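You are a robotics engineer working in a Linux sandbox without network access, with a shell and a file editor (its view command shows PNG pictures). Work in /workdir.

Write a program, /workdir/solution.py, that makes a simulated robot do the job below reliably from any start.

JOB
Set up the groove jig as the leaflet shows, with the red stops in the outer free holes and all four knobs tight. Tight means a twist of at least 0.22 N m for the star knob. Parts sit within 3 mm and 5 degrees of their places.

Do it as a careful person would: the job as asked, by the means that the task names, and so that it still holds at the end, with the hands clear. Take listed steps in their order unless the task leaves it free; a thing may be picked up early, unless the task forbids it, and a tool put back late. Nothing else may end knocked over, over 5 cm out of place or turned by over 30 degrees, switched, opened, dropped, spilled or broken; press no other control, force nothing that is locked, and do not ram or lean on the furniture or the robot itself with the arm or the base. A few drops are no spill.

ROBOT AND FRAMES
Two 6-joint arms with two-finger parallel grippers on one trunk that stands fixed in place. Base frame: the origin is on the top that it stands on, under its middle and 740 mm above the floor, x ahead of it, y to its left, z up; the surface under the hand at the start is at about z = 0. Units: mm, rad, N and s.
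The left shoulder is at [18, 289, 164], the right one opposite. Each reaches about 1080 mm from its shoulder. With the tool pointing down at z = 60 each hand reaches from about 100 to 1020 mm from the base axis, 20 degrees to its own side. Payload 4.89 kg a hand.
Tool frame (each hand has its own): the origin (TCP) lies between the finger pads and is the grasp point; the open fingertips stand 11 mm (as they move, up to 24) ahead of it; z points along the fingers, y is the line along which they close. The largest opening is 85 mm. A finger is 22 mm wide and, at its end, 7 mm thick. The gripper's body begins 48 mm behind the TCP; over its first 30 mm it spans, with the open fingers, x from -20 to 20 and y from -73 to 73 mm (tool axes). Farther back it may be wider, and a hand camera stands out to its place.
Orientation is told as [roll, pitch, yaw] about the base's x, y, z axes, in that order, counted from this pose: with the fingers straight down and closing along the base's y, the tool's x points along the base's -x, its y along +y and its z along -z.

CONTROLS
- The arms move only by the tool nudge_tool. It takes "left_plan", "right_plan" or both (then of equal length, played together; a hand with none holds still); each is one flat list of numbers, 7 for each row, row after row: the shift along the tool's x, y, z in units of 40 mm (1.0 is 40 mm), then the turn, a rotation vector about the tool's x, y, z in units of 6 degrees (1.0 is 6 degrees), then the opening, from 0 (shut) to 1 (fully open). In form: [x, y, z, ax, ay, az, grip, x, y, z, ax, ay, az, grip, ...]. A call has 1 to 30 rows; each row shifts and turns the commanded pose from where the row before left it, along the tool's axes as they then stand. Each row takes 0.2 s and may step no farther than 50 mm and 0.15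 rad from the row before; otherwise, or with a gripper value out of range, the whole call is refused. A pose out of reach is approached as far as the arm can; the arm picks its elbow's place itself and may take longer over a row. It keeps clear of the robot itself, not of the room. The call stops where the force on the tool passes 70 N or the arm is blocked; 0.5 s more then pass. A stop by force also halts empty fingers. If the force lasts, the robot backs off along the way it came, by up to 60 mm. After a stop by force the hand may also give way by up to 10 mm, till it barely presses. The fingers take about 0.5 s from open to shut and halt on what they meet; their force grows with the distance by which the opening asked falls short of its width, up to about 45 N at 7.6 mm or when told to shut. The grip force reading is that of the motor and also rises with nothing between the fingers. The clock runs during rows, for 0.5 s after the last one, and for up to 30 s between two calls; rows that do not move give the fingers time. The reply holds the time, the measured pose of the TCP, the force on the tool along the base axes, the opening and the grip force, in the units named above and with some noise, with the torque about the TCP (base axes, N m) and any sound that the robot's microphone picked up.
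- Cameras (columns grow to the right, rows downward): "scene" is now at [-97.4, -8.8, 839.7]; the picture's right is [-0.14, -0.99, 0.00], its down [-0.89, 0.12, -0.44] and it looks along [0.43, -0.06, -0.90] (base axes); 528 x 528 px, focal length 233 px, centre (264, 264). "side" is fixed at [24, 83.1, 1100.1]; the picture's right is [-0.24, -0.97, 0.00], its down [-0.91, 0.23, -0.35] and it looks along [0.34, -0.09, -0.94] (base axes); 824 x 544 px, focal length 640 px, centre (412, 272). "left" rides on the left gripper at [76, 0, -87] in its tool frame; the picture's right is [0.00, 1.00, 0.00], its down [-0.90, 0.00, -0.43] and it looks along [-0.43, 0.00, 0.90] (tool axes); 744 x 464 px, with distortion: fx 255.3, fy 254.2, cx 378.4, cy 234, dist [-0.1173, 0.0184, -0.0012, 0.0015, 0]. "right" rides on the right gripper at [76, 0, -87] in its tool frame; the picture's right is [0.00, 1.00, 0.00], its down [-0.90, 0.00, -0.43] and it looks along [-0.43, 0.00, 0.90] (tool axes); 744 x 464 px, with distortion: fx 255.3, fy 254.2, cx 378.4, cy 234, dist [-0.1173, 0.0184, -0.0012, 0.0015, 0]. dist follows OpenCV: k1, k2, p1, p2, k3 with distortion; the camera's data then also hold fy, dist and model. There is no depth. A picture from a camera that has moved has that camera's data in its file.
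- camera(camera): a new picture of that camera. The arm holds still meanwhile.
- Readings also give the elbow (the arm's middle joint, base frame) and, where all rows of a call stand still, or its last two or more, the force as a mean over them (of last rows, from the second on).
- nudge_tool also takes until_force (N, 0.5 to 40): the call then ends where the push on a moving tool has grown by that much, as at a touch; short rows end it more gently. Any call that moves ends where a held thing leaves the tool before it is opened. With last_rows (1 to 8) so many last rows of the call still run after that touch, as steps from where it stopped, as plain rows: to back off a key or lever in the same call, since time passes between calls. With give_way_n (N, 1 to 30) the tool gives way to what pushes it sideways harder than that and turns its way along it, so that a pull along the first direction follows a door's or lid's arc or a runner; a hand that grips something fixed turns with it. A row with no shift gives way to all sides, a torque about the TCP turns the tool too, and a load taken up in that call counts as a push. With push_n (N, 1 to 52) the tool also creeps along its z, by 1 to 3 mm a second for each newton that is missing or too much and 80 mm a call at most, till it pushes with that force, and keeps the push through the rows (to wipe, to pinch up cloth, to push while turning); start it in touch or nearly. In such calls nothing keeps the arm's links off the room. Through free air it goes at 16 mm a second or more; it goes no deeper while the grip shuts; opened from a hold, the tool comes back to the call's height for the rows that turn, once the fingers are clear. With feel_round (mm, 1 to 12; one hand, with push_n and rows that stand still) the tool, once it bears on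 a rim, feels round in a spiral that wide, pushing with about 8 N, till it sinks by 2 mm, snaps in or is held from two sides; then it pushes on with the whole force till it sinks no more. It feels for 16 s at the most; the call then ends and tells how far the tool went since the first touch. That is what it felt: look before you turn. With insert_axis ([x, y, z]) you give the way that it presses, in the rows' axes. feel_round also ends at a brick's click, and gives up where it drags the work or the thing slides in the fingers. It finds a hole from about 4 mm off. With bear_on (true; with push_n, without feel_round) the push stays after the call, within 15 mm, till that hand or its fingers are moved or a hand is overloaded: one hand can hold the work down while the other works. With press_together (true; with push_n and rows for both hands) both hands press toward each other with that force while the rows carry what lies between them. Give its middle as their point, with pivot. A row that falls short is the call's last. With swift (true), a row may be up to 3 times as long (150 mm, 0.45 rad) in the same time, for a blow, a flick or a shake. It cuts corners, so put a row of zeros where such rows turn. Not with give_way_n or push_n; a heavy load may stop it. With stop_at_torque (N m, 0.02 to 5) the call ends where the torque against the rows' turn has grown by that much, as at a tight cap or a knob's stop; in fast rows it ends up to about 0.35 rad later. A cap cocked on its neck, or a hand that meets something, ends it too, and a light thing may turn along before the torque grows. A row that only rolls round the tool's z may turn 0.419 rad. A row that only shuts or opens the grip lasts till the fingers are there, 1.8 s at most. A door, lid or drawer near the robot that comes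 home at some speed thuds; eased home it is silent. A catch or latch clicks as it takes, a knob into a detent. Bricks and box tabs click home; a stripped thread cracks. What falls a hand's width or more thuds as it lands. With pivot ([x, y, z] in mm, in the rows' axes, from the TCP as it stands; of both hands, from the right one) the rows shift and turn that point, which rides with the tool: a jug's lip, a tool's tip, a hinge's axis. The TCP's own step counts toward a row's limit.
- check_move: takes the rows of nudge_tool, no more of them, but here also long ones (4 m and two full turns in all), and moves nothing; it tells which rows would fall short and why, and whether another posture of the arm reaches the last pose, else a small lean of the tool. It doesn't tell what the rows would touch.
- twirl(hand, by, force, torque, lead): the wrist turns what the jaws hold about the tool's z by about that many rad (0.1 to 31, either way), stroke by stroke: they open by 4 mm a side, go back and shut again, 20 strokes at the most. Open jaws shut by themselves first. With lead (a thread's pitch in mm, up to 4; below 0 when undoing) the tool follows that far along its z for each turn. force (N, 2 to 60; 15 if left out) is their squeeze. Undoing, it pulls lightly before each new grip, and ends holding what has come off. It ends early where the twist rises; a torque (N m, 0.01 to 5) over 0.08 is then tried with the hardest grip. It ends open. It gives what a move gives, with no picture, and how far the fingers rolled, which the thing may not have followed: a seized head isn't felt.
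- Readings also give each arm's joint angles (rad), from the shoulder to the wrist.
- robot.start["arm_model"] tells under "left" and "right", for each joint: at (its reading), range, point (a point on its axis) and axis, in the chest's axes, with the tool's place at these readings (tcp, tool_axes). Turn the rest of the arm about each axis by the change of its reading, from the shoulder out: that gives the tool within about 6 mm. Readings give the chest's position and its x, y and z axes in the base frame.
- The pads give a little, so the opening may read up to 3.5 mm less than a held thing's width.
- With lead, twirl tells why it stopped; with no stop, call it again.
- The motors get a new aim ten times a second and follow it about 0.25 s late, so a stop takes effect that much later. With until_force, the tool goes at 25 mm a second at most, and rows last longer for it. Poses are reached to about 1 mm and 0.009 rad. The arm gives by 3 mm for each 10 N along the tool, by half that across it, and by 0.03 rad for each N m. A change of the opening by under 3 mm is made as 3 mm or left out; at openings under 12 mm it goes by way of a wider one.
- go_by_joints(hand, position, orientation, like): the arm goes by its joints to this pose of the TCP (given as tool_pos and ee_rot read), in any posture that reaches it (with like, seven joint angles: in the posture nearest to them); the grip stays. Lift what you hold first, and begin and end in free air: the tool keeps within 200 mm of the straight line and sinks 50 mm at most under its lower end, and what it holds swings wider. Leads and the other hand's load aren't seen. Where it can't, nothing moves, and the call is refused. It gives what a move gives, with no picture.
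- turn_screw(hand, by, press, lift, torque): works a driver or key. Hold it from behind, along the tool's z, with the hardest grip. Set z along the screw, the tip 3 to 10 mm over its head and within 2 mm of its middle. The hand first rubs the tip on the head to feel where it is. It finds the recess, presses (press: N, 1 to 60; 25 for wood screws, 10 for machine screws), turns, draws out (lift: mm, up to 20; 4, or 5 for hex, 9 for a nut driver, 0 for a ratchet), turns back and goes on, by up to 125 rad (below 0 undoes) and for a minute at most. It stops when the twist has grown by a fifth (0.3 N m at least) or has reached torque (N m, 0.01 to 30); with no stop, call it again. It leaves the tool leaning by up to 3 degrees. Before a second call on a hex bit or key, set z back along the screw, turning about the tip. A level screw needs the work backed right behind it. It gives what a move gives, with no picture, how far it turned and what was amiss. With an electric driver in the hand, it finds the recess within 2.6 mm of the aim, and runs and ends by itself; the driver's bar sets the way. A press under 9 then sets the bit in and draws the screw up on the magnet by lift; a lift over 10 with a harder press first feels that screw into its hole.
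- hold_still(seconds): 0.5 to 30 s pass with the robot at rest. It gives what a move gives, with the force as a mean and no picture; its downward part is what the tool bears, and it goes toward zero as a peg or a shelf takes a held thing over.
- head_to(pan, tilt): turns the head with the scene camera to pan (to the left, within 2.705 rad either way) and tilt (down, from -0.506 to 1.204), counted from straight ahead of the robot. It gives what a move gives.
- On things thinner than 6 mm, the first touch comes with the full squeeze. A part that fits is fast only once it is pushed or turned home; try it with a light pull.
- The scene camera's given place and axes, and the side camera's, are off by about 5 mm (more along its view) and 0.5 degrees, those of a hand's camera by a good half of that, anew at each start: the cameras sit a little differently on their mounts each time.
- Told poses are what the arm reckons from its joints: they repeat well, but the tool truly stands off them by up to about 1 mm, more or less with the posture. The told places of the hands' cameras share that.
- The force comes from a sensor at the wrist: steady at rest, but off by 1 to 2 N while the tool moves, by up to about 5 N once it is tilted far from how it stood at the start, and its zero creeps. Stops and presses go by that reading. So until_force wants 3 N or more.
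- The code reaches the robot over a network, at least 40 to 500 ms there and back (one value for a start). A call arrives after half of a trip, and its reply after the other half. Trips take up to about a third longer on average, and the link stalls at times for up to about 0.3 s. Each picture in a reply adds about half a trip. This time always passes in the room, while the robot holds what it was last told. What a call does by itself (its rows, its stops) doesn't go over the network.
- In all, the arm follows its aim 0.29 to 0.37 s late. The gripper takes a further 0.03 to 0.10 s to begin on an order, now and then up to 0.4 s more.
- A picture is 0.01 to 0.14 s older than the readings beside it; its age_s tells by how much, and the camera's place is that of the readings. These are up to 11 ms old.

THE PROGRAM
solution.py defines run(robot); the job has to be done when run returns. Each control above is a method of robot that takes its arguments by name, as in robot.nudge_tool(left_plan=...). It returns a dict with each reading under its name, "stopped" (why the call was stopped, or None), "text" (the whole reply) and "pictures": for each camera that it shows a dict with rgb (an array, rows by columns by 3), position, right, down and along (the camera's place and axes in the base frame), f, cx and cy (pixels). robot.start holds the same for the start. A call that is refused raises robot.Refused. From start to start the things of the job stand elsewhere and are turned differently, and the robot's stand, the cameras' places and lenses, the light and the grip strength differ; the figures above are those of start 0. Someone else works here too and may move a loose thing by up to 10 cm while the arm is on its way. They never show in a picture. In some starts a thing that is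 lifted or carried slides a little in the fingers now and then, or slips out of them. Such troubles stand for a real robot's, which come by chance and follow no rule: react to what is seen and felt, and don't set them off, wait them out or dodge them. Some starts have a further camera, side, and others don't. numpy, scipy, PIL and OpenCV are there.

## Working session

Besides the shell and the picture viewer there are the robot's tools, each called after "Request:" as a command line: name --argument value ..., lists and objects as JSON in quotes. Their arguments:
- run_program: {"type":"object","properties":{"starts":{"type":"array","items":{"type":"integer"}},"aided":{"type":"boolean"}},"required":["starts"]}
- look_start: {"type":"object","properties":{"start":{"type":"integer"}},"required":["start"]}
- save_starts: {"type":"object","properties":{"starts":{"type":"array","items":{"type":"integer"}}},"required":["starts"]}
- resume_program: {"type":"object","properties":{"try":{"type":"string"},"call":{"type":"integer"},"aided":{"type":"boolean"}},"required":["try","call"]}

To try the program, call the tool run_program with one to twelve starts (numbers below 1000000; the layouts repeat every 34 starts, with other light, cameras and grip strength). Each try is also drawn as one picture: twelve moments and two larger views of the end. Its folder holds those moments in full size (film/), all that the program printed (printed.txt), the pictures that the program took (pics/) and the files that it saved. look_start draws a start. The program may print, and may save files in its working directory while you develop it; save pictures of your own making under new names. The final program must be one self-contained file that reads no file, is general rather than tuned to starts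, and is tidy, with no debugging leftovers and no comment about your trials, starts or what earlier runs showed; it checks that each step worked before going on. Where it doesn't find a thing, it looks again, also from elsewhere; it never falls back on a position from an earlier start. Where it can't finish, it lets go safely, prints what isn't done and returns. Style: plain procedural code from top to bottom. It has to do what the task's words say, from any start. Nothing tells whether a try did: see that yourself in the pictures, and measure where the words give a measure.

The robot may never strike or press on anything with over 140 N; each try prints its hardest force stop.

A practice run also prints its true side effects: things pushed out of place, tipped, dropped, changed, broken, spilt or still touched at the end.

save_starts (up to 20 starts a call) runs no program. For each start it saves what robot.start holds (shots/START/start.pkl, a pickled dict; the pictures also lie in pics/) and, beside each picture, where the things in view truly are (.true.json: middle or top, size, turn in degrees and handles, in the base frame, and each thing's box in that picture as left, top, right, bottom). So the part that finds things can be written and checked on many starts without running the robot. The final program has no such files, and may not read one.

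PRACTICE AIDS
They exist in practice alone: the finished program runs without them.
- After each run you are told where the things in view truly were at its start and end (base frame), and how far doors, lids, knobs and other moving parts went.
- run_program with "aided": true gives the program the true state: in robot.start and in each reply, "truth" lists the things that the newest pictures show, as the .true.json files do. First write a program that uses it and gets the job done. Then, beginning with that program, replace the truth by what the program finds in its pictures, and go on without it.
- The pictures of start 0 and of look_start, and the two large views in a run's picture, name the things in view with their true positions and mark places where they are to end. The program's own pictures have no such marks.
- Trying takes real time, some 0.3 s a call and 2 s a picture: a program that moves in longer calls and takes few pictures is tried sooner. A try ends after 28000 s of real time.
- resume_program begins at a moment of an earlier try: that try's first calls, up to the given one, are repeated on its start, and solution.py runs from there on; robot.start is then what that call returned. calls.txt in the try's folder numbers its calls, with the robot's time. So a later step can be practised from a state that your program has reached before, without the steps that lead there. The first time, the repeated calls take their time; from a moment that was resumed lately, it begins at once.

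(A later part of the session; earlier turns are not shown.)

```bash
cd /workdir && cat src/f_find.py src/g_survey.py
```

```text
# ---------------------------------------------------------------- finding things

def ramp(value, low, high):
    return np.clip((value - low) / (high - low), 0, 1)


def likeness(view, kind):
    """Per pixel: how much it looks like the kind, how much its hue alone does, and its tone."""
    if kind not in view.likeness:
        view.likeness = {kind: np.dstack(rate_colour(view.log - view.bench, kind)).astype(np.float32)}
    return view.likeness[kind]


def rate_colour(colour, kind):
    light, red, blue = colour[..., 1], colour[..., 0] - colour[..., 1], colour[..., 2] - colour[..., 1]
    if kind in ("front", "leaflet", "knob"):
        red, blue = cv2.blur(red, (3, 3)), cv2.blur(blue, (3, 3))
        hue = ramp(np.abs(red - blue), 0.42, 0.3) * ramp(np.abs(red + 0.8 * blue), 0.16, 0.09)
        tone = -light if kind == "knob" else light
        return hue * ramp(tone - 0.2 * (kind == "knob"), -0.1, 0.2), hue, tone
    if kind == "plate":
        hue = ramp(red + 0.8 * blue, 0.04, 0.1) * ramp(red, 0.65, 0.5) * ramp(light, 0.1, -0.2)
    elif kind == "batten":
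        hue = ramp(red - blue, 0.24, 0.36) * ramp(blue, -0.7, -0.55) * ramp(red + blue, 0.13, 0.05)
    elif kind == "rail":
        hue = ramp(blue - red, 0.3, 0.7)
    elif kind == "stop":
        hue = ramp(red + 0.5 * blue, 0.35, 0.55)
    else:
        hue = ramp(-blue - red, 0.2, 0.45)
    return hue, hue, 0 * hue


def probes(kind):
    """Points round the part at its top and bottom: a little inside it, and a little outside."""
    length, width, height = SIZE[kind]
    if kind in ("pin", "knob"):
        rims = [circle(radius, 12) for radius in ((4, 13) if kind == "pin" else (9, 21))]
    else:
        share = np.array([(x, y) for x in np.linspace(-1, 1, 8) for y in (-1, 1)]
                         + [(x, y) for x in (-1, 1) for y in np.linspace(-1, 1, 4)])
        outward = np.where(np.arange(24)[:, None] < 16, (0, 1), (1, 0)) * np.sign(share)
        inner = share * (length / 2 - 4, width / 2 - 4)
        rims = [inner, inner + 9 * outward]
    low = PIN_SHAFT if kind == "pin" else 0
    inset = min(3, height / 2)
    levels = ((low + inset, height - inset), (low - 3, height + 3))
    return np.array([[np.c_[rim, np.full(len(rim), z)] for z in pair] for rim, pair in zip(rims, levels)])


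def screened(view, screens):
    """The view with these boxes blocking it as well."""
    camera = camera_pose(view)
    depth = box_depth(camera[:3, 3], view.rays @ camera[:3, :3].T, screens).reshape(view.depth.shape)
    return SimpleNamespace(**{**vars(view), "depth": np.minimum(view.depth, depth + 3)})


def colour_match(views, images, kind, poses):
    """For each pose: the evidence that the part is there, and how well what is seen of it agrees."""
    points = probes(kind)
    world = apply(poses, points.reshape(-1, 3))
    agreed, total = 0.0, 0.0
    for view, image in zip(views, images):
        spots = project(view, world)
        seen = in_sight(view, spots).reshape(len(poses), 4, -1).all(1)
        values = sample(image, spots).reshape(len(poses), *points.shape[:3], 3)
        inner, outer = values[:, 0].mean(1), values[:, 1]
        contrast = np.interp(inner[:, None, :, 2] - outer[..., 2], (0.08, 0.28, 1.0), (0, 0.85, 1.1))
        differs = np.maximum(1 - outer[..., 1], contrast).max(1)
        weight = np.minimum(330 / spots[:, 0, 2], 1.3) ** 2
        agreed = agreed + weight * (seen * inner[..., 0] * differs).mean(1)
        total = total + weight * seen.mean(1)
    return agreed - 0.4 * total, agreed / (total + 0.1)


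def changes(values):
    """Poses from rows of three shifts and a rotation vector."""
    poses = np.tile(np.eye(4), (len(values), 1, 1))
    poses[:, :3, :3], poses[:, :3, 3] = Rotation.from_rotvec(values[:, 3:]).as_matrix(), values[:, :3]
    return poses


def improve(views, images, kind, poses, vary, rounds=6, keep=60):
    """Keep the poses that match best and try ever smaller changes to them. Returns them, the best first."""
    scores = colour_match(views, images, kind, poses)[0]
    for scale in np.geomspace(1.2, 0.15, rounds):
        best = np.argsort(-scores)[:keep]
        trials = vary(np.repeat(poses[best], 8, 0), scale)
        poses = np.concatenate([poses[best], trials])
        scores = np.r_[scores[best], colour_match(views, images, kind, trials)[0]]
    return poses[np.argsort(-scores)[:keep]]


def moved_about(kind, poses, values):
    """The poses shifted and turned about the part's middle, by values in the base's axes."""
    centres = middle(kind, poses)
    steps = changes(values)
    steps[:, :3, 3] += centres - (steps[:, :3, :3] @ centres[..., None])[..., 0]
    return steps @ poses


def varied(kind, propped=False):
    """A way to vary poses on the bench at random; for a part propped on something also in height and tilt."""
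    length = max(SIZE[kind])

    def vary(poses, scale):
        values = state.random.normal(size=(len(poses), 6)) * (5, 5, 5 * propped, 0, 0, 20 / length) * scale
        along = poses[:, :3, 2 if kind == "pin" else 0]
        slide, roll, pitch = state.random.normal(size=(3, len(poses), 1)) * scale
        values[:, :2] += along[:, :2] * slide * length / 15
        values[:, 3:] += propped * (along * roll * 0.15 + np.cross(UP, along) * pitch * 10 / length)
        return moved_about(kind, poses, values)
    return vary


def resting_poses(kind):
    """The ways in which the part can lie on a level top at z = 0, the usual one first."""
    length, width, height = SIZE[kind]
    if kind == "pin":
        return [np.eye(4), shift(z=width / 2) @ turn(y=np.pi / 2), shift(z=height) @ turn(x=np.pi)]
    poses = [np.eye(4), shift(z=width / 2) @ turn(x=np.pi / 2), shift(z=height) @ turn(x=np.pi)]
    if kind == "stop":
        return poses + [shift(z=PEG_LENGTH)]
    if kind == "knob":
        return poses + [shift(z=KNOB_HUB_RADIUS * np.sin(KNOB_KEEL)) @ turn(x=KNOB_KEEL)]
    return poses[:2] if kind == "batten" else poses[:1]


def support_height(points):
    """Height of the bench, the plate, the holder or a fitted part under each point."""
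    height = np.zeros(points.shape[:-1])
    for pose, half in support_boxes():
        over = (np.abs(apply(inverse(pose), points))[..., :2] < half[:2]).all(-1)
        height = np.where(over, np.maximum(height, pose[2, 3] + half[2]), height)
    return height


def on_bench(points):
    local = apply(inverse(state.plate), points)
    return ((local[..., :2] > (BENCH_FRONT, SIDE_WALL)) & (local[..., :2] < (BACK_WALL, BENCH_LEFT))).all(-1)


def seed_poses(views, images, kind, near, reach, count=2400):
    """Random resting poses that put the part on pixels which look like it."""
    poses = []
    for view, image in zip(views, images):
        camera = camera_pose(view)
        rays = view.rays @ camera[:3, :3].T
        rays = rays / np.maximum(-rays[:, 2:], 0.1)
        points = camera[:3, 3] + rays * (camera[2, 3] - 20)
        like = image[2::4, 2::4, 0]
        chance = (np.maximum(like - cv2.blur(like, (15, 15)), 0) ** 2).ravel() * (
            (view.depth.ravel() > np.linalg.norm(points - camera[:3, 3], axis=1) - 60) & (rays[:, 2] < -0.99)
            & (np.linalg.norm(points[:, :2] - near[:2], axis=1) < reach) & on_bench(points))
        if chance.sum() < 0.1:
            continue
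        picks = state.random.choice(len(rays), count // len(views), p=chance / chance.sum())
        rests = np.array(resting_poses(kind))
        rests = rests[state.random.integers(-len(rests), len(rests), len(picks)).clip(0)]
        values = np.zeros((len(picks), 6))
        values[:, 5] = state.random.uniform(-np.pi, np.pi, len(picks))
        rests = changes(values) @ rests
        spot = np.zeros((len(picks), 1, 3)) + (0, 0, PIN_HEAD if kind == "pin" else SIZE[kind][2] / 2)
        spot[:, 0, 0] = state.random.uniform(-0.35, 0.35, len(picks)) * SIZE[kind][0] * (kind in HOLES)
        spot = apply(rests, spot)[:, 0]
        floor = support_height(camera[:3, 3] + rays[picks] * (camera[2, 3] - spot[:, 2:] - state.random.uniform(
            0, 45, (len(picks), 1))))
        rests[:, :3, 3] += camera[:3, 3] + rays[picks] * (camera[2, 3] - spot[:, 2] - floor)[:, None] - spot
        poses.append(rests)
    return np.concatenate(poses) if poses else None


def fit_pose(views, kind, pose, spread, reaches=(6, 4, 2.5, 2.5), screens=()):
    """Fit the part's edges, moving it in the base's axes. Returns the pose, share and count."""
    def place(values, _=None):
        return moved_about(kind, pose[None], values[None])[0]

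    values, share, count = fit_edges(views, kind, place, np.maximum(spread, 1e-6), reaches, screens)
    return place(values), share, count


def look_alikes(kind, pose):
    """Poses that its colour alone can't tell from this one."""
    def about(centre, turns):
        return [pose @ shift(z=centre) @ spin @ shift(z=-centre) for spin in turns]

    if kind in HOLES:
        level = np.pi / 2 * np.round(np.arctan2(*pose[2, 1:3]) / (np.pi / 2)) - np.arctan2(*pose[2, 1:3])
        rolls = (0,) if abs(level) < 0.01 else (level, 0, 0.25, -0.25)
        return about(SIZE[kind][2] / 2, [turn(x=roll + k * np.pi / 2) for roll in rolls
                                         for k in range(4 if kind == "stop" else 1)])
    if kind == "knob":
        centre = middle(kind, pose)
        poses = [turn(z=yaw) @ rest for rest in resting_poses(kind)
                 for yaw in (np.arange(4) * np.pi / 12 if abs(rest[2, 2]) > 0.9 else np.arange(14) * np.pi / 7)]
        return [shift(*(centre - middle(kind, guess))[:2], max(centre[2] - 14, support_height(centre))) @ guess
                for guess in poses]
    if abs(pose[2, 2]) > 0.9:
        return about(PIN_HEAD, [np.eye(4), turn(x=np.pi)])
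    head, heading = apply(pose, (0, 0, PIN_HEAD)), np.arctan2(pose[1, 2], pose[0, 2])
    return [pose] + [flat_pose(*head, heading + end + aside) @ turn(y=np.pi / 2 + rise) @ shift(z=-PIN_HEAD)
                     for end, aside, rise in product((0, np.pi), (-0.25, 0, 0.25), (-0.3, 0, 0.3, 0.6))]


def screens_for(thing=None):
    """The boxes that may hide a part, or would be mistaken for it."""
    return room_boxes() + [part_box("plate", state.plate), part_box("holder", holder_pose())] + [
        thing_box(known.kind, known.pose) for known in state.loose + state.fitted if known is not thing]


def rested(kind, pose):
    """The pose laid flat on what is under it, where it nearly lies so; else None."""
    centre = middle(kind, pose)
    for rest in resting_poses(kind):
        for spin in ([0] if kind in HOLES else np.arange(24) * np.pi / 12):
            for flip in (0, np.pi):
                guess = rest @ turn(z=spin + flip)
                between = pose[:3, :3] @ guess[:3, :3].T
                flat = turn(z=yaw_of(between)) @ guess
                flat = shift(*(centre - middle(kind, flat))[:2], support_height(centre)) @ flat
                if between[2, 2] > np.cos(0.06 if kind in HOLES else 0.14) and distance(flat, pose) < 4.5:
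                    return flat
    return None


def peg_match(views, pose):
    """How well the pictures agree with where a stop's pegs would show as steel before its red body (0 at best)."""
    half = SIZE["stop"][2] / 2
    spots = apply(pose, [(x + along, y, z + half) for x in (-PEG_PITCH, PEG_PITCH) for along in (-1.5, 1.5)
                         for reach in (half + 2, half + 6) for y, z in circle(reach, 4)])
    body = [box(pose, (-75, -7, 2), (75, 7, 14))]
    votes = []
    for view in views:
        eye, pixels = camera_pose(view)[:3, 3], project(view, spots)
        rays = unit(spots - eye)
        pegs = [box_depth(eye, rays, [box(pose, (x - r, -r, -PEG_LENGTH), (x + r, r, 0)) for x in (-PEG_PITCH, PEG_PITCH)])
                for r in (2.5, 4)]
        depth = box_depth(eye, rays, body)
        telling = in_sight(view, pixels) & np.isfinite(depth) & ((pegs[0] < depth) == (pegs[1] < depth))
        red = sample(likeness(view, "stop"), pixels[None])[0, :, 0]
        votes += list(np.where(pegs[0] < depth, 1 - red, red)[telling] - 1)
    return sum(votes) / 8


def shaft_match(views, pose, screens):
    """How much the pictures show the grey stripes of steel where a pin's shaft would be (-0.5 to 0.5)."""
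    votes = []
    for view in views:
        eye = apply(inverse(pose), camera_pose(view)[:3, 3])
        facing = unit(eye * (1, 1, 0))
        points = chain(3 * UP, 21 * UP, 4) + facing * PIN_SHAFT_WIDTH / 2
        across = points[:, None] + np.linspace(-5, 5, 9)[:, None] * np.cross(facing, UP)
        colour = sample(view.log, project(view, apply(pose, across))) - view.bench
        steel = ramp(np.ptp(colour[:, 3:6].mean(1), axis=1), 0.3, 0.15) * ramp(np.ptp(colour[..., 1], axis=1), 0.08, 0.25)
        votes += list(steel[unhidden(view, "pin", pose, points, screens)] - 0.5)
    return sum(votes) / max(len(votes), 4)


def settle(views, kind, pose, screens):
    """Fit a part that lies about there. Returns its pose, its edge share and count."""
    def merit(fit):
        pose, share, count = fit
        if kind == "stop":
            return share + count / 600 + 0.3 * peg_match(views, pose)
        return share + (0.25 * shaft_match(views, pose, screens) if kind == "pin" else 0)

    length = max(SIZE[kind])
    tip = 0.03 if kind != "knob" and rested(kind, pose) is not None else 0.08
    free = (4, 4, 4, tip, tip, 12 / length) if kind in HOLES else (4, 4, len(views), tip, tip, 0.2)
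    best = max((fit_pose(views, kind, guess, free, screens=screens) for guess in look_alikes(kind, pose)), key=merit)
    if best[1] < 0.65:
        guesses = moved_about(kind, np.tile(best[0], (8, 1, 1)), state.random.normal(size=(8, 6)) * free * (
            0.3, 0.3, 0.3, 1, 1, 0.5))
        best = max([best] + [fit_pose(views, kind, guess, free, screens=screens) for guess in guesses], key=merit)
    loose = fit_pose(views, kind, best[0], free, (4, 2.5, 2.5), screens)
    flat = rested(kind, loose[0])
    if flat is None:
        return loose
    flat = fit_pose(views, kind, flat, (2, 2, 0.3, 0, 0, 5 / length), (3, 2.5), screens)
    return flat if flat[1] > loose[1] - 0.12 else loose


def detect(views, kind, near=np.zeros(3), reach=2000.0, thing=None):
    """The best find of a part of this kind, leaving out those that are known (but for thing)."""
    screens = screens_for(thing)
    twins = [thing_box(kind, known.pose, 5) for known in state.loose + state.fitted
             if known.kind == kind and known is not thing]
    blocked = [screened(view, screens + twins) for view in views]
    images = [likeness(view, kind) for view in views]
    best = None
    for attempt in range(4):
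        poses = seed_poses(blocked, images, kind, near, reach)
        if poses is None:
            break
        propped = attempt % 2 and kind != "knob"
        poses = improve(blocked, images, kind, poses, varied(kind, propped), 20 if propped else 6)
        evidence, agreement = colour_match(blocked, images, kind, poses[:1])
        if evidence[0] < 0.1 or agreement[0] < 0.55:
            continue
        pose, share, count = settle(views, kind, poses[0], screens)
        agreement = colour_match(blocked, images, kind, pose[None])[1][0]
        if count >= 20 and agreement > 0.55 and share > (LEAST_SHARE[kind] if best is None else best.share):
            best = Thing(kind, pose, share)
            if share > 0.78:
                break
    return best


def missing(kind):
    known = state.loose + state.fitted + [held for held in state.held.values() if held]
    return NEEDED[kind] - sum(thing.kind == kind for thing in known)


def note(thing):
    """Add a find to the loose parts, in place of any that would have to be inside it. Returns the find."""
    if thing:
        state.loose = [known for known in state.loose if known.kind != thing.kind
                       or clearance(known, [part_box(thing.kind, thing.pose)]) > -7] + [thing]
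    return thing


def refresh(views):
    """Forget the loose parts that are no longer where they were, and add those newly seen."""
    for thing in list(state.loose):
        blocked = [screened(view, screens_for(thing)) for view in views]
        images = [likeness(view, thing.kind) for view in views]
        evidence, agreement = colour_match(blocked, images, thing.kind, thing.pose[None])
        if evidence[0] < -0.05 and agreement[0] < 0.25:
            state.loose.remove(thing)
    for kind in NEEDED:
        for _ in range(missing(kind)):
            if not note(detect(views, kind)):
                break


# ---------------------------------------------------------------- getting to know the bench

def search_round(views, kind, pose, spread, screens=()):
    """Find a big thing that stands somewhere round that pose. Returns its pose and edge share."""
    views = [screened(view, screens) for view in views]
    images = [likeness(view, kind) for view in views]
    values = state.random.uniform(-1, 1, (2000, 6)) * (spread[0], spread[1], 0, 0, 0, spread[2])
    poses = moved_about(kind, np.tile(pose, (len(values), 1, 1)), values)
    best = improve(views, images, kind, poses, varied(kind))[0]
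    pose, share, count = fit_pose(views, kind, best, (5, 5, 3, 0.005, 0.005, 0.02), (8, 6, 4, 2.5), screens)
    level = inverse(flat_pose(0, 0, 0, yaw_of(best))) @ best
    level[:3, 3] = 0, 0, best[2, 3]
    return flat_pose(*pose[:2, 3], 0, yaw_of(pose)) @ level, share * (count > 30)


def locate_jig(views):
    """Find the base plate, and the leaflet behind it."""
    plate, share = search_round(views, "plate", shift(370, 0), (160, 260, 0.3))
    if share < 0.5:
        return False
    (x0, z0), (x1, z1) = LEAFLET_PROFILE[:2]
    panel = shift((x0 + x1) / 2, 0, z1 / 2) @ turn(z=-np.pi / 2) @ turn(x=np.arctan2(z1 - z0, x1 - x0))
    leaflet, share = search_round(views, "leaflet", plate @ shift(*LEAFLET_AT) @ panel, (70, 90, 0.2))
    if share < 0.3:
        return False
    state.plate, state.leaflet = plate, leaflet @ inverse(panel)
    return True


def calibrate(hand, views):
    """Work out how the hand's camera truly sits, and where this arm finds the plate."""
    def place(values, view):
        return camera_pose(view) @ inverse(nudged(np.eye(4), values)) @ inverse(camera_pose(view)) @ (
            state.plate @ flat_pose(values[6], values[7], 0, values[8]))

    start, best = state.mount[hand], (0.0, None, None)
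    for attempt in range(12):
        state.mount[hand] = nudged(start, state.random.normal(size=6) * (2, 2, 4, 0, 0, 0) * (attempt > 0))
        values, share, _ = fit_edges(views, "plate", place, (3, 3, 5, 0.01, 0.01, 0.01, 5, 5, 0.01),
                                     (12, 10, 6, 4, 2.5, 2.5), leaflet_boxes())
        if share > best[0]:
            best = share, nudged(state.mount[hand], values), state.plate @ flat_pose(values[6], values[7], 0, values[8])
        if share > 0.85:
            break
    if best[0] < 0.6:
        state.mount[hand] = start
        return False
    _, state.mount[hand], state.plate = best
    return True


def find_jig():
    """Look for the plate and the leaflet, from one place after another."""
    for hand in HANDS:
        move_straight(hand, shift(z=max(0, 345 - state.aim[hand][2, 3])) @ state.aim[hand])
    for hand, x, y, height in (("left", 370, 20, 470), ("right", 370, -20, 470), ("left", 330, 120, 520),
                               ("right", 330, -120, 520)):
        if go_over(hand, (x, y, 0), height) and locate_jig([view := take_view(hand)]):
            return view
    raise Failure("the base plate and the leaflet were not found")


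def calibration_views(hand):
    """Pictures of the plate with the hand turned and leaned in several ways."""
    views = []
    for x, z, roll, lean in ((-20, 120, -1.6, 0), (-60, 170, 0, 0.4), (0, 120, 0, -0.35), (-20, 120, 1.6, 0),
                             (-30, 150, 2.6, 0)):
        place = apply(state.plate, (x, 0, z))
        forward = wrist_axes(hand, place, -UP)[0]
        if travel(hand, tool_pose(place, roll + np.arctan2(forward[1], forward[0]) if roll else 0, lean)):
            views.append(take_view(hand))
    return views


def survey_spots(hand):
    x, y = state.plate[:2, 3]
    if hand == "left":
        return [(x + 90, y + 400), (220, y + 380)]
    return [(200, -130), (230, -400), (x + 80, y - 460), (x + 220, y - 380)]


def survey():
    """Find the jig, calibrate both hand cameras on it and look the bench over."""
    views = [find_jig()]
    for hand in HANDS:
        if not any(calibrate(hand, calibration_views(hand)) for _ in range(2)):
            raise Failure(f"the {hand} camera could not be calibrated on the base plate")
        views += [take_view(hand) for spot in survey_spots(hand) if go_over(hand, (*spot, 0), 330)]
    plate = state.plate
    locate_jig(views)
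    state.plate = plate
    refresh(views)
```

```bash
cd /workdir && cat src/h_grasp.py
```

```text
# ---------------------------------------------------------------- choosing a grasp

def make_grasps(kind):
    """Ways to hold a part: tool poses in its frame, the width between the pads, and a cost."""
    length, width, height = SIZE[kind]
    leans, depths = np.radians(np.arange(-60, 61, 10)), (12, 9, 7, 5, 3, 1, -1, -3)
    if kind in HOLES:
        sides = range(4) if kind in ("batten", "stop") else (0,)
        offsets = (0, 14, -14, 27, -27, 45, -45, 62, -62)
        frames = [(shift(offset, 0, height / 2) @ turn(x=side * np.pi / 2) @ turn(z=flip), (width, height)[side % 2],
                   abs(offset * np.cos(flip) + 27 * (kind == "front")) / 60)
                  for side, flip, offset in product(sides, (0, np.pi), offsets)
                  if not (kind == "stop" and side % 2 and abs(offset) > 30)]
    elif kind == "pin":
        leans = np.radians(np.arange(-150, 151, 10))
        frames = [(shift(z=z) @ turn(z=k * np.pi / 8), across, cost) for k in range(16)
                  for z, across, cost in ((PIN_HEAD, width, 0), (33, width, 1), (9, PIN_SHAFT_WIDTH, 1))]
    else:
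        leans = np.radians(np.arange(-180, 180, 10))
        frames = [(shift(z=18) @ turn(z=k * np.pi / 12), length if k % 4 else width, 0.8 * (k % 4 > 0))
                  for k in range(24)]
    holds = np.array([tool_pose((0, 0, 0), 0, lean) @ shift(z=depth) for lean, depth in product(leans, depths)])
    shallow = np.tile((12 - np.array(depths)) / 20, len(leans))
    grasps = SimpleNamespace(
        poses=np.concatenate([frame @ holds @ shift(z=-fingertip(across)) for frame, across, _ in frames]),
        widths=np.repeat([across for _, across, _ in frames], len(holds)),
        costs=np.concatenate([cost + shallow for _, _, cost in frames]))
    if kind == "pin":
        grasps.costs += pin_costs(grasps.poses, grasps.widths)
    return grasps


def pin_costs(tools, widths):
    """The pads must reach past a pin's axis and bear on one part of it, and the camera should see its shaft."""
    along = tools[:, :3, 2]
    tips = tools[:, :3, 3] + along * fingertip(widths)[:, None]
    slant = np.hypot(along[:, 0], along[:, 1])
    past = dot(tips[:, :2], along[:, :2]) / np.maximum(slant, 1e-6) + 11 * np.abs(along[:, 2])
    unsafe = (past < 3.5) | ((widths == PIN_SHAFT_WIDTH) & (along[:, 2] < -0.4))
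    hidden = unit(apply(tools, CAMERA_AT[None])[:, 0] - (0, 0, PIN_HEAD))[:, 2] > 0.92
    return np.where(unsafe, np.inf, np.maximum(6 - past, 0) / 5 + 1.5 * hidden * slant)


def tilt(poses):
    return np.arccos(np.clip(-poses[..., 2, 2], -1, 1))


def finger_clearance(kind, pose, tools, widths):
    """How far the fingertips' corners stay above the underside of the part's body."""
    centre, half = thing_box(kind, pose)
    lowest = centre[2, 3] - np.abs(centre[2, :3]) @ half if kind != "pin" or pose[2, 2] < 0.7 else pose[2, 3] + PIN_SHAFT
    if kind in HOLES:
        along = dot(tools[:, :3, 3] - centre[:3, 3], centre[:3, 0])
        lowest = lowest + abs(centre[2, 0]) * half[0] + along * centre[2, 0]
    tips = tools[:, 2, 3] + tools[:, 2, 2] * fingertip(widths)
    return tips - 11 * np.abs(tools[:, 2, 0]) - (widths / 2 + 12) * np.abs(tools[:, 2, 1]) - lowest


def lean_costs(kind, pose, grasps, widths):
    """What it costs to have the part at that pose in these grasps: the tool should point well down."""
    tools = pose @ grasps
    usable = (finger_clearance(kind, pose, tools, widths) > 1.4) & (tilt(tools) < 1.1)
    return np.where(usable, 2 * tilt(tools) ** 2, np.inf)


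def hand_room(tools, width, gap, boxes, part=()):
    """The room that the hand has on its way down to these poses, with its fingers open by gap a side."""
    spheres = gripper_spheres(width + 2 * gap)
    return np.min([tool_room(shift(z=3.5) @ tools, gripper_spheres(width), boxes)] + [
        tool_room(shift(z=height) @ tools, spheres, [*boxes, *part]) for height in (3.5, 16, 30)], 0)


def tightness(room):
    return np.where(room < 1.2, np.inf, np.maximum(4.5 - room, 0) / 3)


def reach_costs(hand, tools, rise, least_slack=0.0):
    """What it costs the arm to go down to these poses from that far above, and its slack there."""
    gap, slack = np.min([arm_room(hand, shift(z=height) @ tools, rest_poses(other(hand))) for height in (0, rise)], 0)
    return tightness(gap - 4) + np.where(slack < least_slack, np.inf, np.maximum(12 - slack, 0) / 20), slack


def placing_costs(hand, kind, tools, width, skip=None):
    room = hand_room(tools, width, RELEASE_GAP, room_boxes() + bench_boxes(skip))
    costs = tightness(room) + 0.06 * wrist_roll(hand, tools) ** 2
    if (usable := np.isfinite(costs)).any():
        costs[usable] += reach_costs(hand, tools[usable], HOVER[kind] + 10)[0]
    return costs


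def plan_pick(hand, thing, goals=None, extra=0.0):
    """The best grasp with which the hand can pick the thing up and set it down at one of the goals."""
    kind, grasps = thing.kind, state.grasps[thing.kind]
    tools = thing.pose @ grasps.poses
    costs = (grasps.costs + extra + lean_costs(kind, thing.pose, grasps.poses, grasps.widths)
             + 0.04 * wrist_roll(hand, tools) ** 2 + max(SIDE[hand] * thing.pose[1, 3], 0) / 300)
    for failed_hand, failed, penalty in state.failed:
        if failed_hand == hand:
            costs += penalty * np.exp(-((tools - failed)[:, :3] ** 2 @ (3, 3, 3, 1 / 900)).sum(1))
    if goals is not None:
        leaning = np.array([lean_costs(kind, goal, grasps.poses, grasps.widths) for goal in goals])
        costs += leaning.min(0)
    order = np.flatnonzero(np.isfinite(costs))
    if len(order):
        gap, slack = arm_room(hand, tools[order])
        order = order[(gap > 5) & (slack > -15)]
    order = order[np.argsort(costs[order])]
    boxes, part = room_boxes() + bench_boxes(thing), [part_box(kind, thing.pose)] * (kind in HOLES)
    best, checks = None, 0
    while len(order) and checks < 30 and (best is None or costs[order[0]] < best.cost - 0.1):
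        width = grasps.widths[order[0]]
        batch = order[grasps.widths[order] == width][:50]
        order = order[~np.isin(order, batch)]
        options = [tightness(hand_room(tools[batch], width, gap, boxes, part)) + cost for gap, cost in PICK_GAPS]
        reaching, slack = reach_costs(hand, tools[batch], PICK_RISE, -15)
        total = costs[batch] + np.min(options, 0) + reaching
        if goals is not None and (usable := np.isfinite(total)).any():
            placed = (goals[:, None] @ grasps.poses[batch[usable]]).reshape(-1, 4, 4)
            placing, lean = placing_costs(hand, kind, placed, width, thing), leaning[:, batch[usable]]
            total[usable] += (placing.reshape(lean.shape) + lean).min(0) - lean.min(0)
        for index in np.argsort(total):
            if total[index] >= (best.cost if best else np.inf) or checks >= 30:
                break
            if slack[index] > 18 or abs(tools[batch[index], 1, 3] - state.shoulder[hand][1]) > 400 or (
                    can_reach(hand, tools[batch[index]])):
                best = SimpleNamespace(hand=hand, thing=thing, grasp=grasps.poses[batch[index]], width=width,
                                       gap=PICK_GAPS[np.argmin(options, 0)[index]][0], cost=total[index])
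            else:
                checks += 1
                state.failed.append((hand, tools[batch[index]], 0.15))
    return best


def alike(kind, pose):
    """The pose, and those in which the part does just as well."""
    count = 2 if kind in HOLES else 12
    return np.array([pose @ turn(z=2 * np.pi * k / count) for k in range(count)])


def best_pick(thing, goals=None, extra=0.0, hands=HANDS):
    picks = [pick for hand in hands if (pick := plan_pick(hand, thing, goals, extra))]
    return min(picks, key=lambda pick: pick.cost, default=None)


def fitting_costs(kind):
    """What rules a grasp out for fitting the part: a knob is held from straight above, by its flats."""
    grasps = state.grasps[kind]
    return np.where((kind == "knob") & ((tilt(grasps.poses) > 0.05) | (grasps.widths > SIZE[kind][1])), np.inf, 0)


def jig_zone():
    """The space that the jig takes up as it grows."""
    return box(state.plate, (-100, -180, 0), (100, 180, 120))


def on_jig(thing):
    return clearance(thing, [jig_zone()]) < 0


def free_rests(thing):
    """Poses in which the part could lie on the bench with room all round it, the handiest first."""
    kind, count = thing.kind, 1500
    rests = np.array(resting_poses(kind)[1::-1] if kind == "pin" else resting_poses(kind))
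    choice = state.random.integers(len(rests), size=count)
    values = state.random.uniform((170, -600, 0, 0, 0, -np.pi), (650, 600, 0, 0, 0, np.pi), (count, 6))
    poses = changes(values) @ rests[choice]
    centres = middle(kind, poses)
    taken = room_boxes() + bench_boxes(thing)[1:] + [jig_zone(), box(state.leaflet, (-110, -230, 0), (300, 230, 100))]
    room = tool_room(poses, part_spheres(kind) + (0, 0, 0, 15), taken)
    reach = np.min([np.linalg.norm((centres - state.shoulder[hand])[:, :2], axis=1) for hand in HANDS], 0)
    costs = np.linalg.norm(centres - middle(kind, thing.pose), axis=1) + 8 * (30 - room) + 150 * choice
    usable = (room > 0) & (reach > 280) & on_bench(centres - (60, 0, 0)) & on_bench(centres + (0, 60, 0))
    return poses[usable][np.argsort(costs[usable])]


def plan_relay(thing, goals=None):
    """A pick and a free place on the bench to set the part down, from which it can be taken to a goal.

    A knob that lies on its head may also be set on its side, as the first half of turning it over.
    """
    hands = [hand for hand in HANDS if plan_pick(hand, thing)]
    pose, kind = thing.pose, thing.kind
    for rest in free_rests(thing)[:40 * bool(hands)]:
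        thing.pose = rest
        halfway = kind == "knob" and pose[2, 2] < -0.7 and abs(rest[2, 2]) < 0.1
        onward = goals is None or (halfway or best_pick(thing, goals, fitting_costs(kind)))
        thing.pose = pose
        if onward and (pick := best_pick(thing, alike(kind, rest), hands=hands)):
            return pick, rest
    return None


def meeting_poses(giver, given, taken):
    """Poses in mid-air for a part that one hand holds by the given grasp and the other one takes."""
    count, taker = 4000, other(giver)
    poses = np.tile(np.eye(4), (count, 1, 1))
    poses[:, :3, :3] = Rotation.from_quat(state.random.normal(size=(count, 4))).as_matrix()
    poses[:, :3, 3] = state.random.uniform((260, -200, 190), (440, 200, 380), (count, 3))
    costs = np.zeros(count)
    for hand, grasp in ((giver, given), (taker, taken), (taker, taken @ shift(z=-PICK_RISE))):
        tools = poses @ grasp
        clear = at_ease(hand, tools) & (tool_room(tools, gripper_spheres(40), room_boxes() + bench_boxes()) > 25)
        costs += np.where(clear, tilt(tools) ** 2 + 0.1 * wrist_roll(hand, tools) ** 2, np.inf)
    return [poses[index] for index in np.argsort(costs)[:12] if np.isfinite(costs[index])
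            and arms_gaps(taker, poses[index][None] @ taken, poses[index][None] @ given).min() > -25]


def plan_handover(thing, goals):
    """A pick for one hand, the grasp with which the other takes the part to a goal, and where they meet."""
    kind, grasps = thing.kind, state.grasps[thing.kind]
    guards = apply(grasps.poses, TOOL_GUARD[:, :3])
    lengthwise = guards[:, 3, 0] / 55
    costs = grasps.costs + fitting_costs(kind) + lean_costs(kind, goals[0], grasps.poses, grasps.widths)
    plans = []
    for giver, end in product(HANDS, (-1, 1)):
        order = np.argsort(costs - end * lengthwise)[:60]
        placed = (goals[:, None] @ grasps.poses[order]).reshape(-1, 4, 4)
        placing = placing_costs(other(giver), kind, placed, grasps.widths[order[0]], thing).reshape(len(goals), -1).min(0)
        take = order[np.argmin((costs - end * lengthwise)[order] + placing)]
        gaps = (point_gaps(guards, guards[take]) - TOOL_GUARD[:, 3] - TOOL_GUARD[:, 3:]).min((1, 2))
        pick = plan_pick(giver, thing, extra=np.maximum(15 - gaps, 0) / 10)
        if pick and np.isfinite(placing.min()):
            plans.append((pick, SimpleNamespace(hand=other(giver), grasp=grasps.poses[take], width=grasps.widths[take])))
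    for pick, take in sorted(plans, key=lambda plan: plan[0].cost):
        if meetings := meeting_poses(pick.hand, pick.grasp, take.grasp):
            return pick, take, meetings
    return None


def lies_under(thing):
    """Whether another loose part would be lifted along with this one."""
    spheres = part_spheres(thing.kind)
    rising = apply(thing.pose, spheres[:, :3]) + np.array([6, 18, 36])[:, None, None] * UP
    boxes = [part_box(known.kind, known.pose) for known in state.loose if known is not thing]
    return box_gap(boxes, rising, spheres[:, 3]).min() < -3


def plan_drag(thing):
    """For a part that leaves the fingers no room: a hand, its pose on the part's top, and a shift into the open."""
    kind, boxes = thing.kind, room_boxes() + bench_boxes(thing)
    centre, half = thing_box(kind, thing.pose)
    top = centre[:3, 3] + UP * half[np.abs(centre[2, :3]).argmax()]
    beside = [(pose, size) for pose, size in boxes if pose[2, 3] + np.abs(pose[2, :3]) @ size > top[2] - 8]
    ways = np.array([shift(*way) for reach in (30, 55, 85) for way in circle(reach, 24)])
    rooms = np.array([tool_room(np.array([thing.pose, *straight(thing.pose, way @ thing.pose, 8)]), part_spheres(kind),
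                                beside)[[0, 1, 2, -2, -1]] for way in ways])
    gains = np.where(rooms.min(1) > np.minimum(rooms[:, 0], 2) - 1, rooms[:, -1] - rooms[:, 0], 0)
    opening = DRAG_OPENING * (kind in HOLES)
    heading = np.arctan2(*thing.pose[1::-1, 0 if kind in HOLES else 2])
    tools = np.array([tool_pose(top, heading + side, lean) @ shift(10 * np.sign(lean), 0, -fingertip(opening))
                      for lean in (0, 0.3, -0.3, 0.6, -0.6) for side in (np.pi / 2, -np.pi / 2)])
    for index in np.argsort(np.linalg.norm(ways[:, :3, 3], axis=1) / 10 - gains)[:8]:
        ends = np.concatenate([tools, ways[index] @ tools])
        cramped = tightness(tool_room(shift(z=2) @ ends, gripper_spheres(opening), boxes)) + tilt(ends) ** 2
        costs = np.array([(cramped + reach_costs(hand, ends, 30)[0] + 0.04 * wrist_roll(hand, ends) ** 2
                           + max(SIDE[hand] * top[1], 0) / 300).reshape(2, -1).sum(0) for hand in HANDS])
        hand, tool = np.unravel_index(costs.argmin(), costs.shape)
        if gains[index] > 5 and np.isfinite(costs.min()):
            return SimpleNamespace(hand=HANDS[hand], thing=thing, tool=tools[tool], way=ways[index], opening=opening)
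    return None
```

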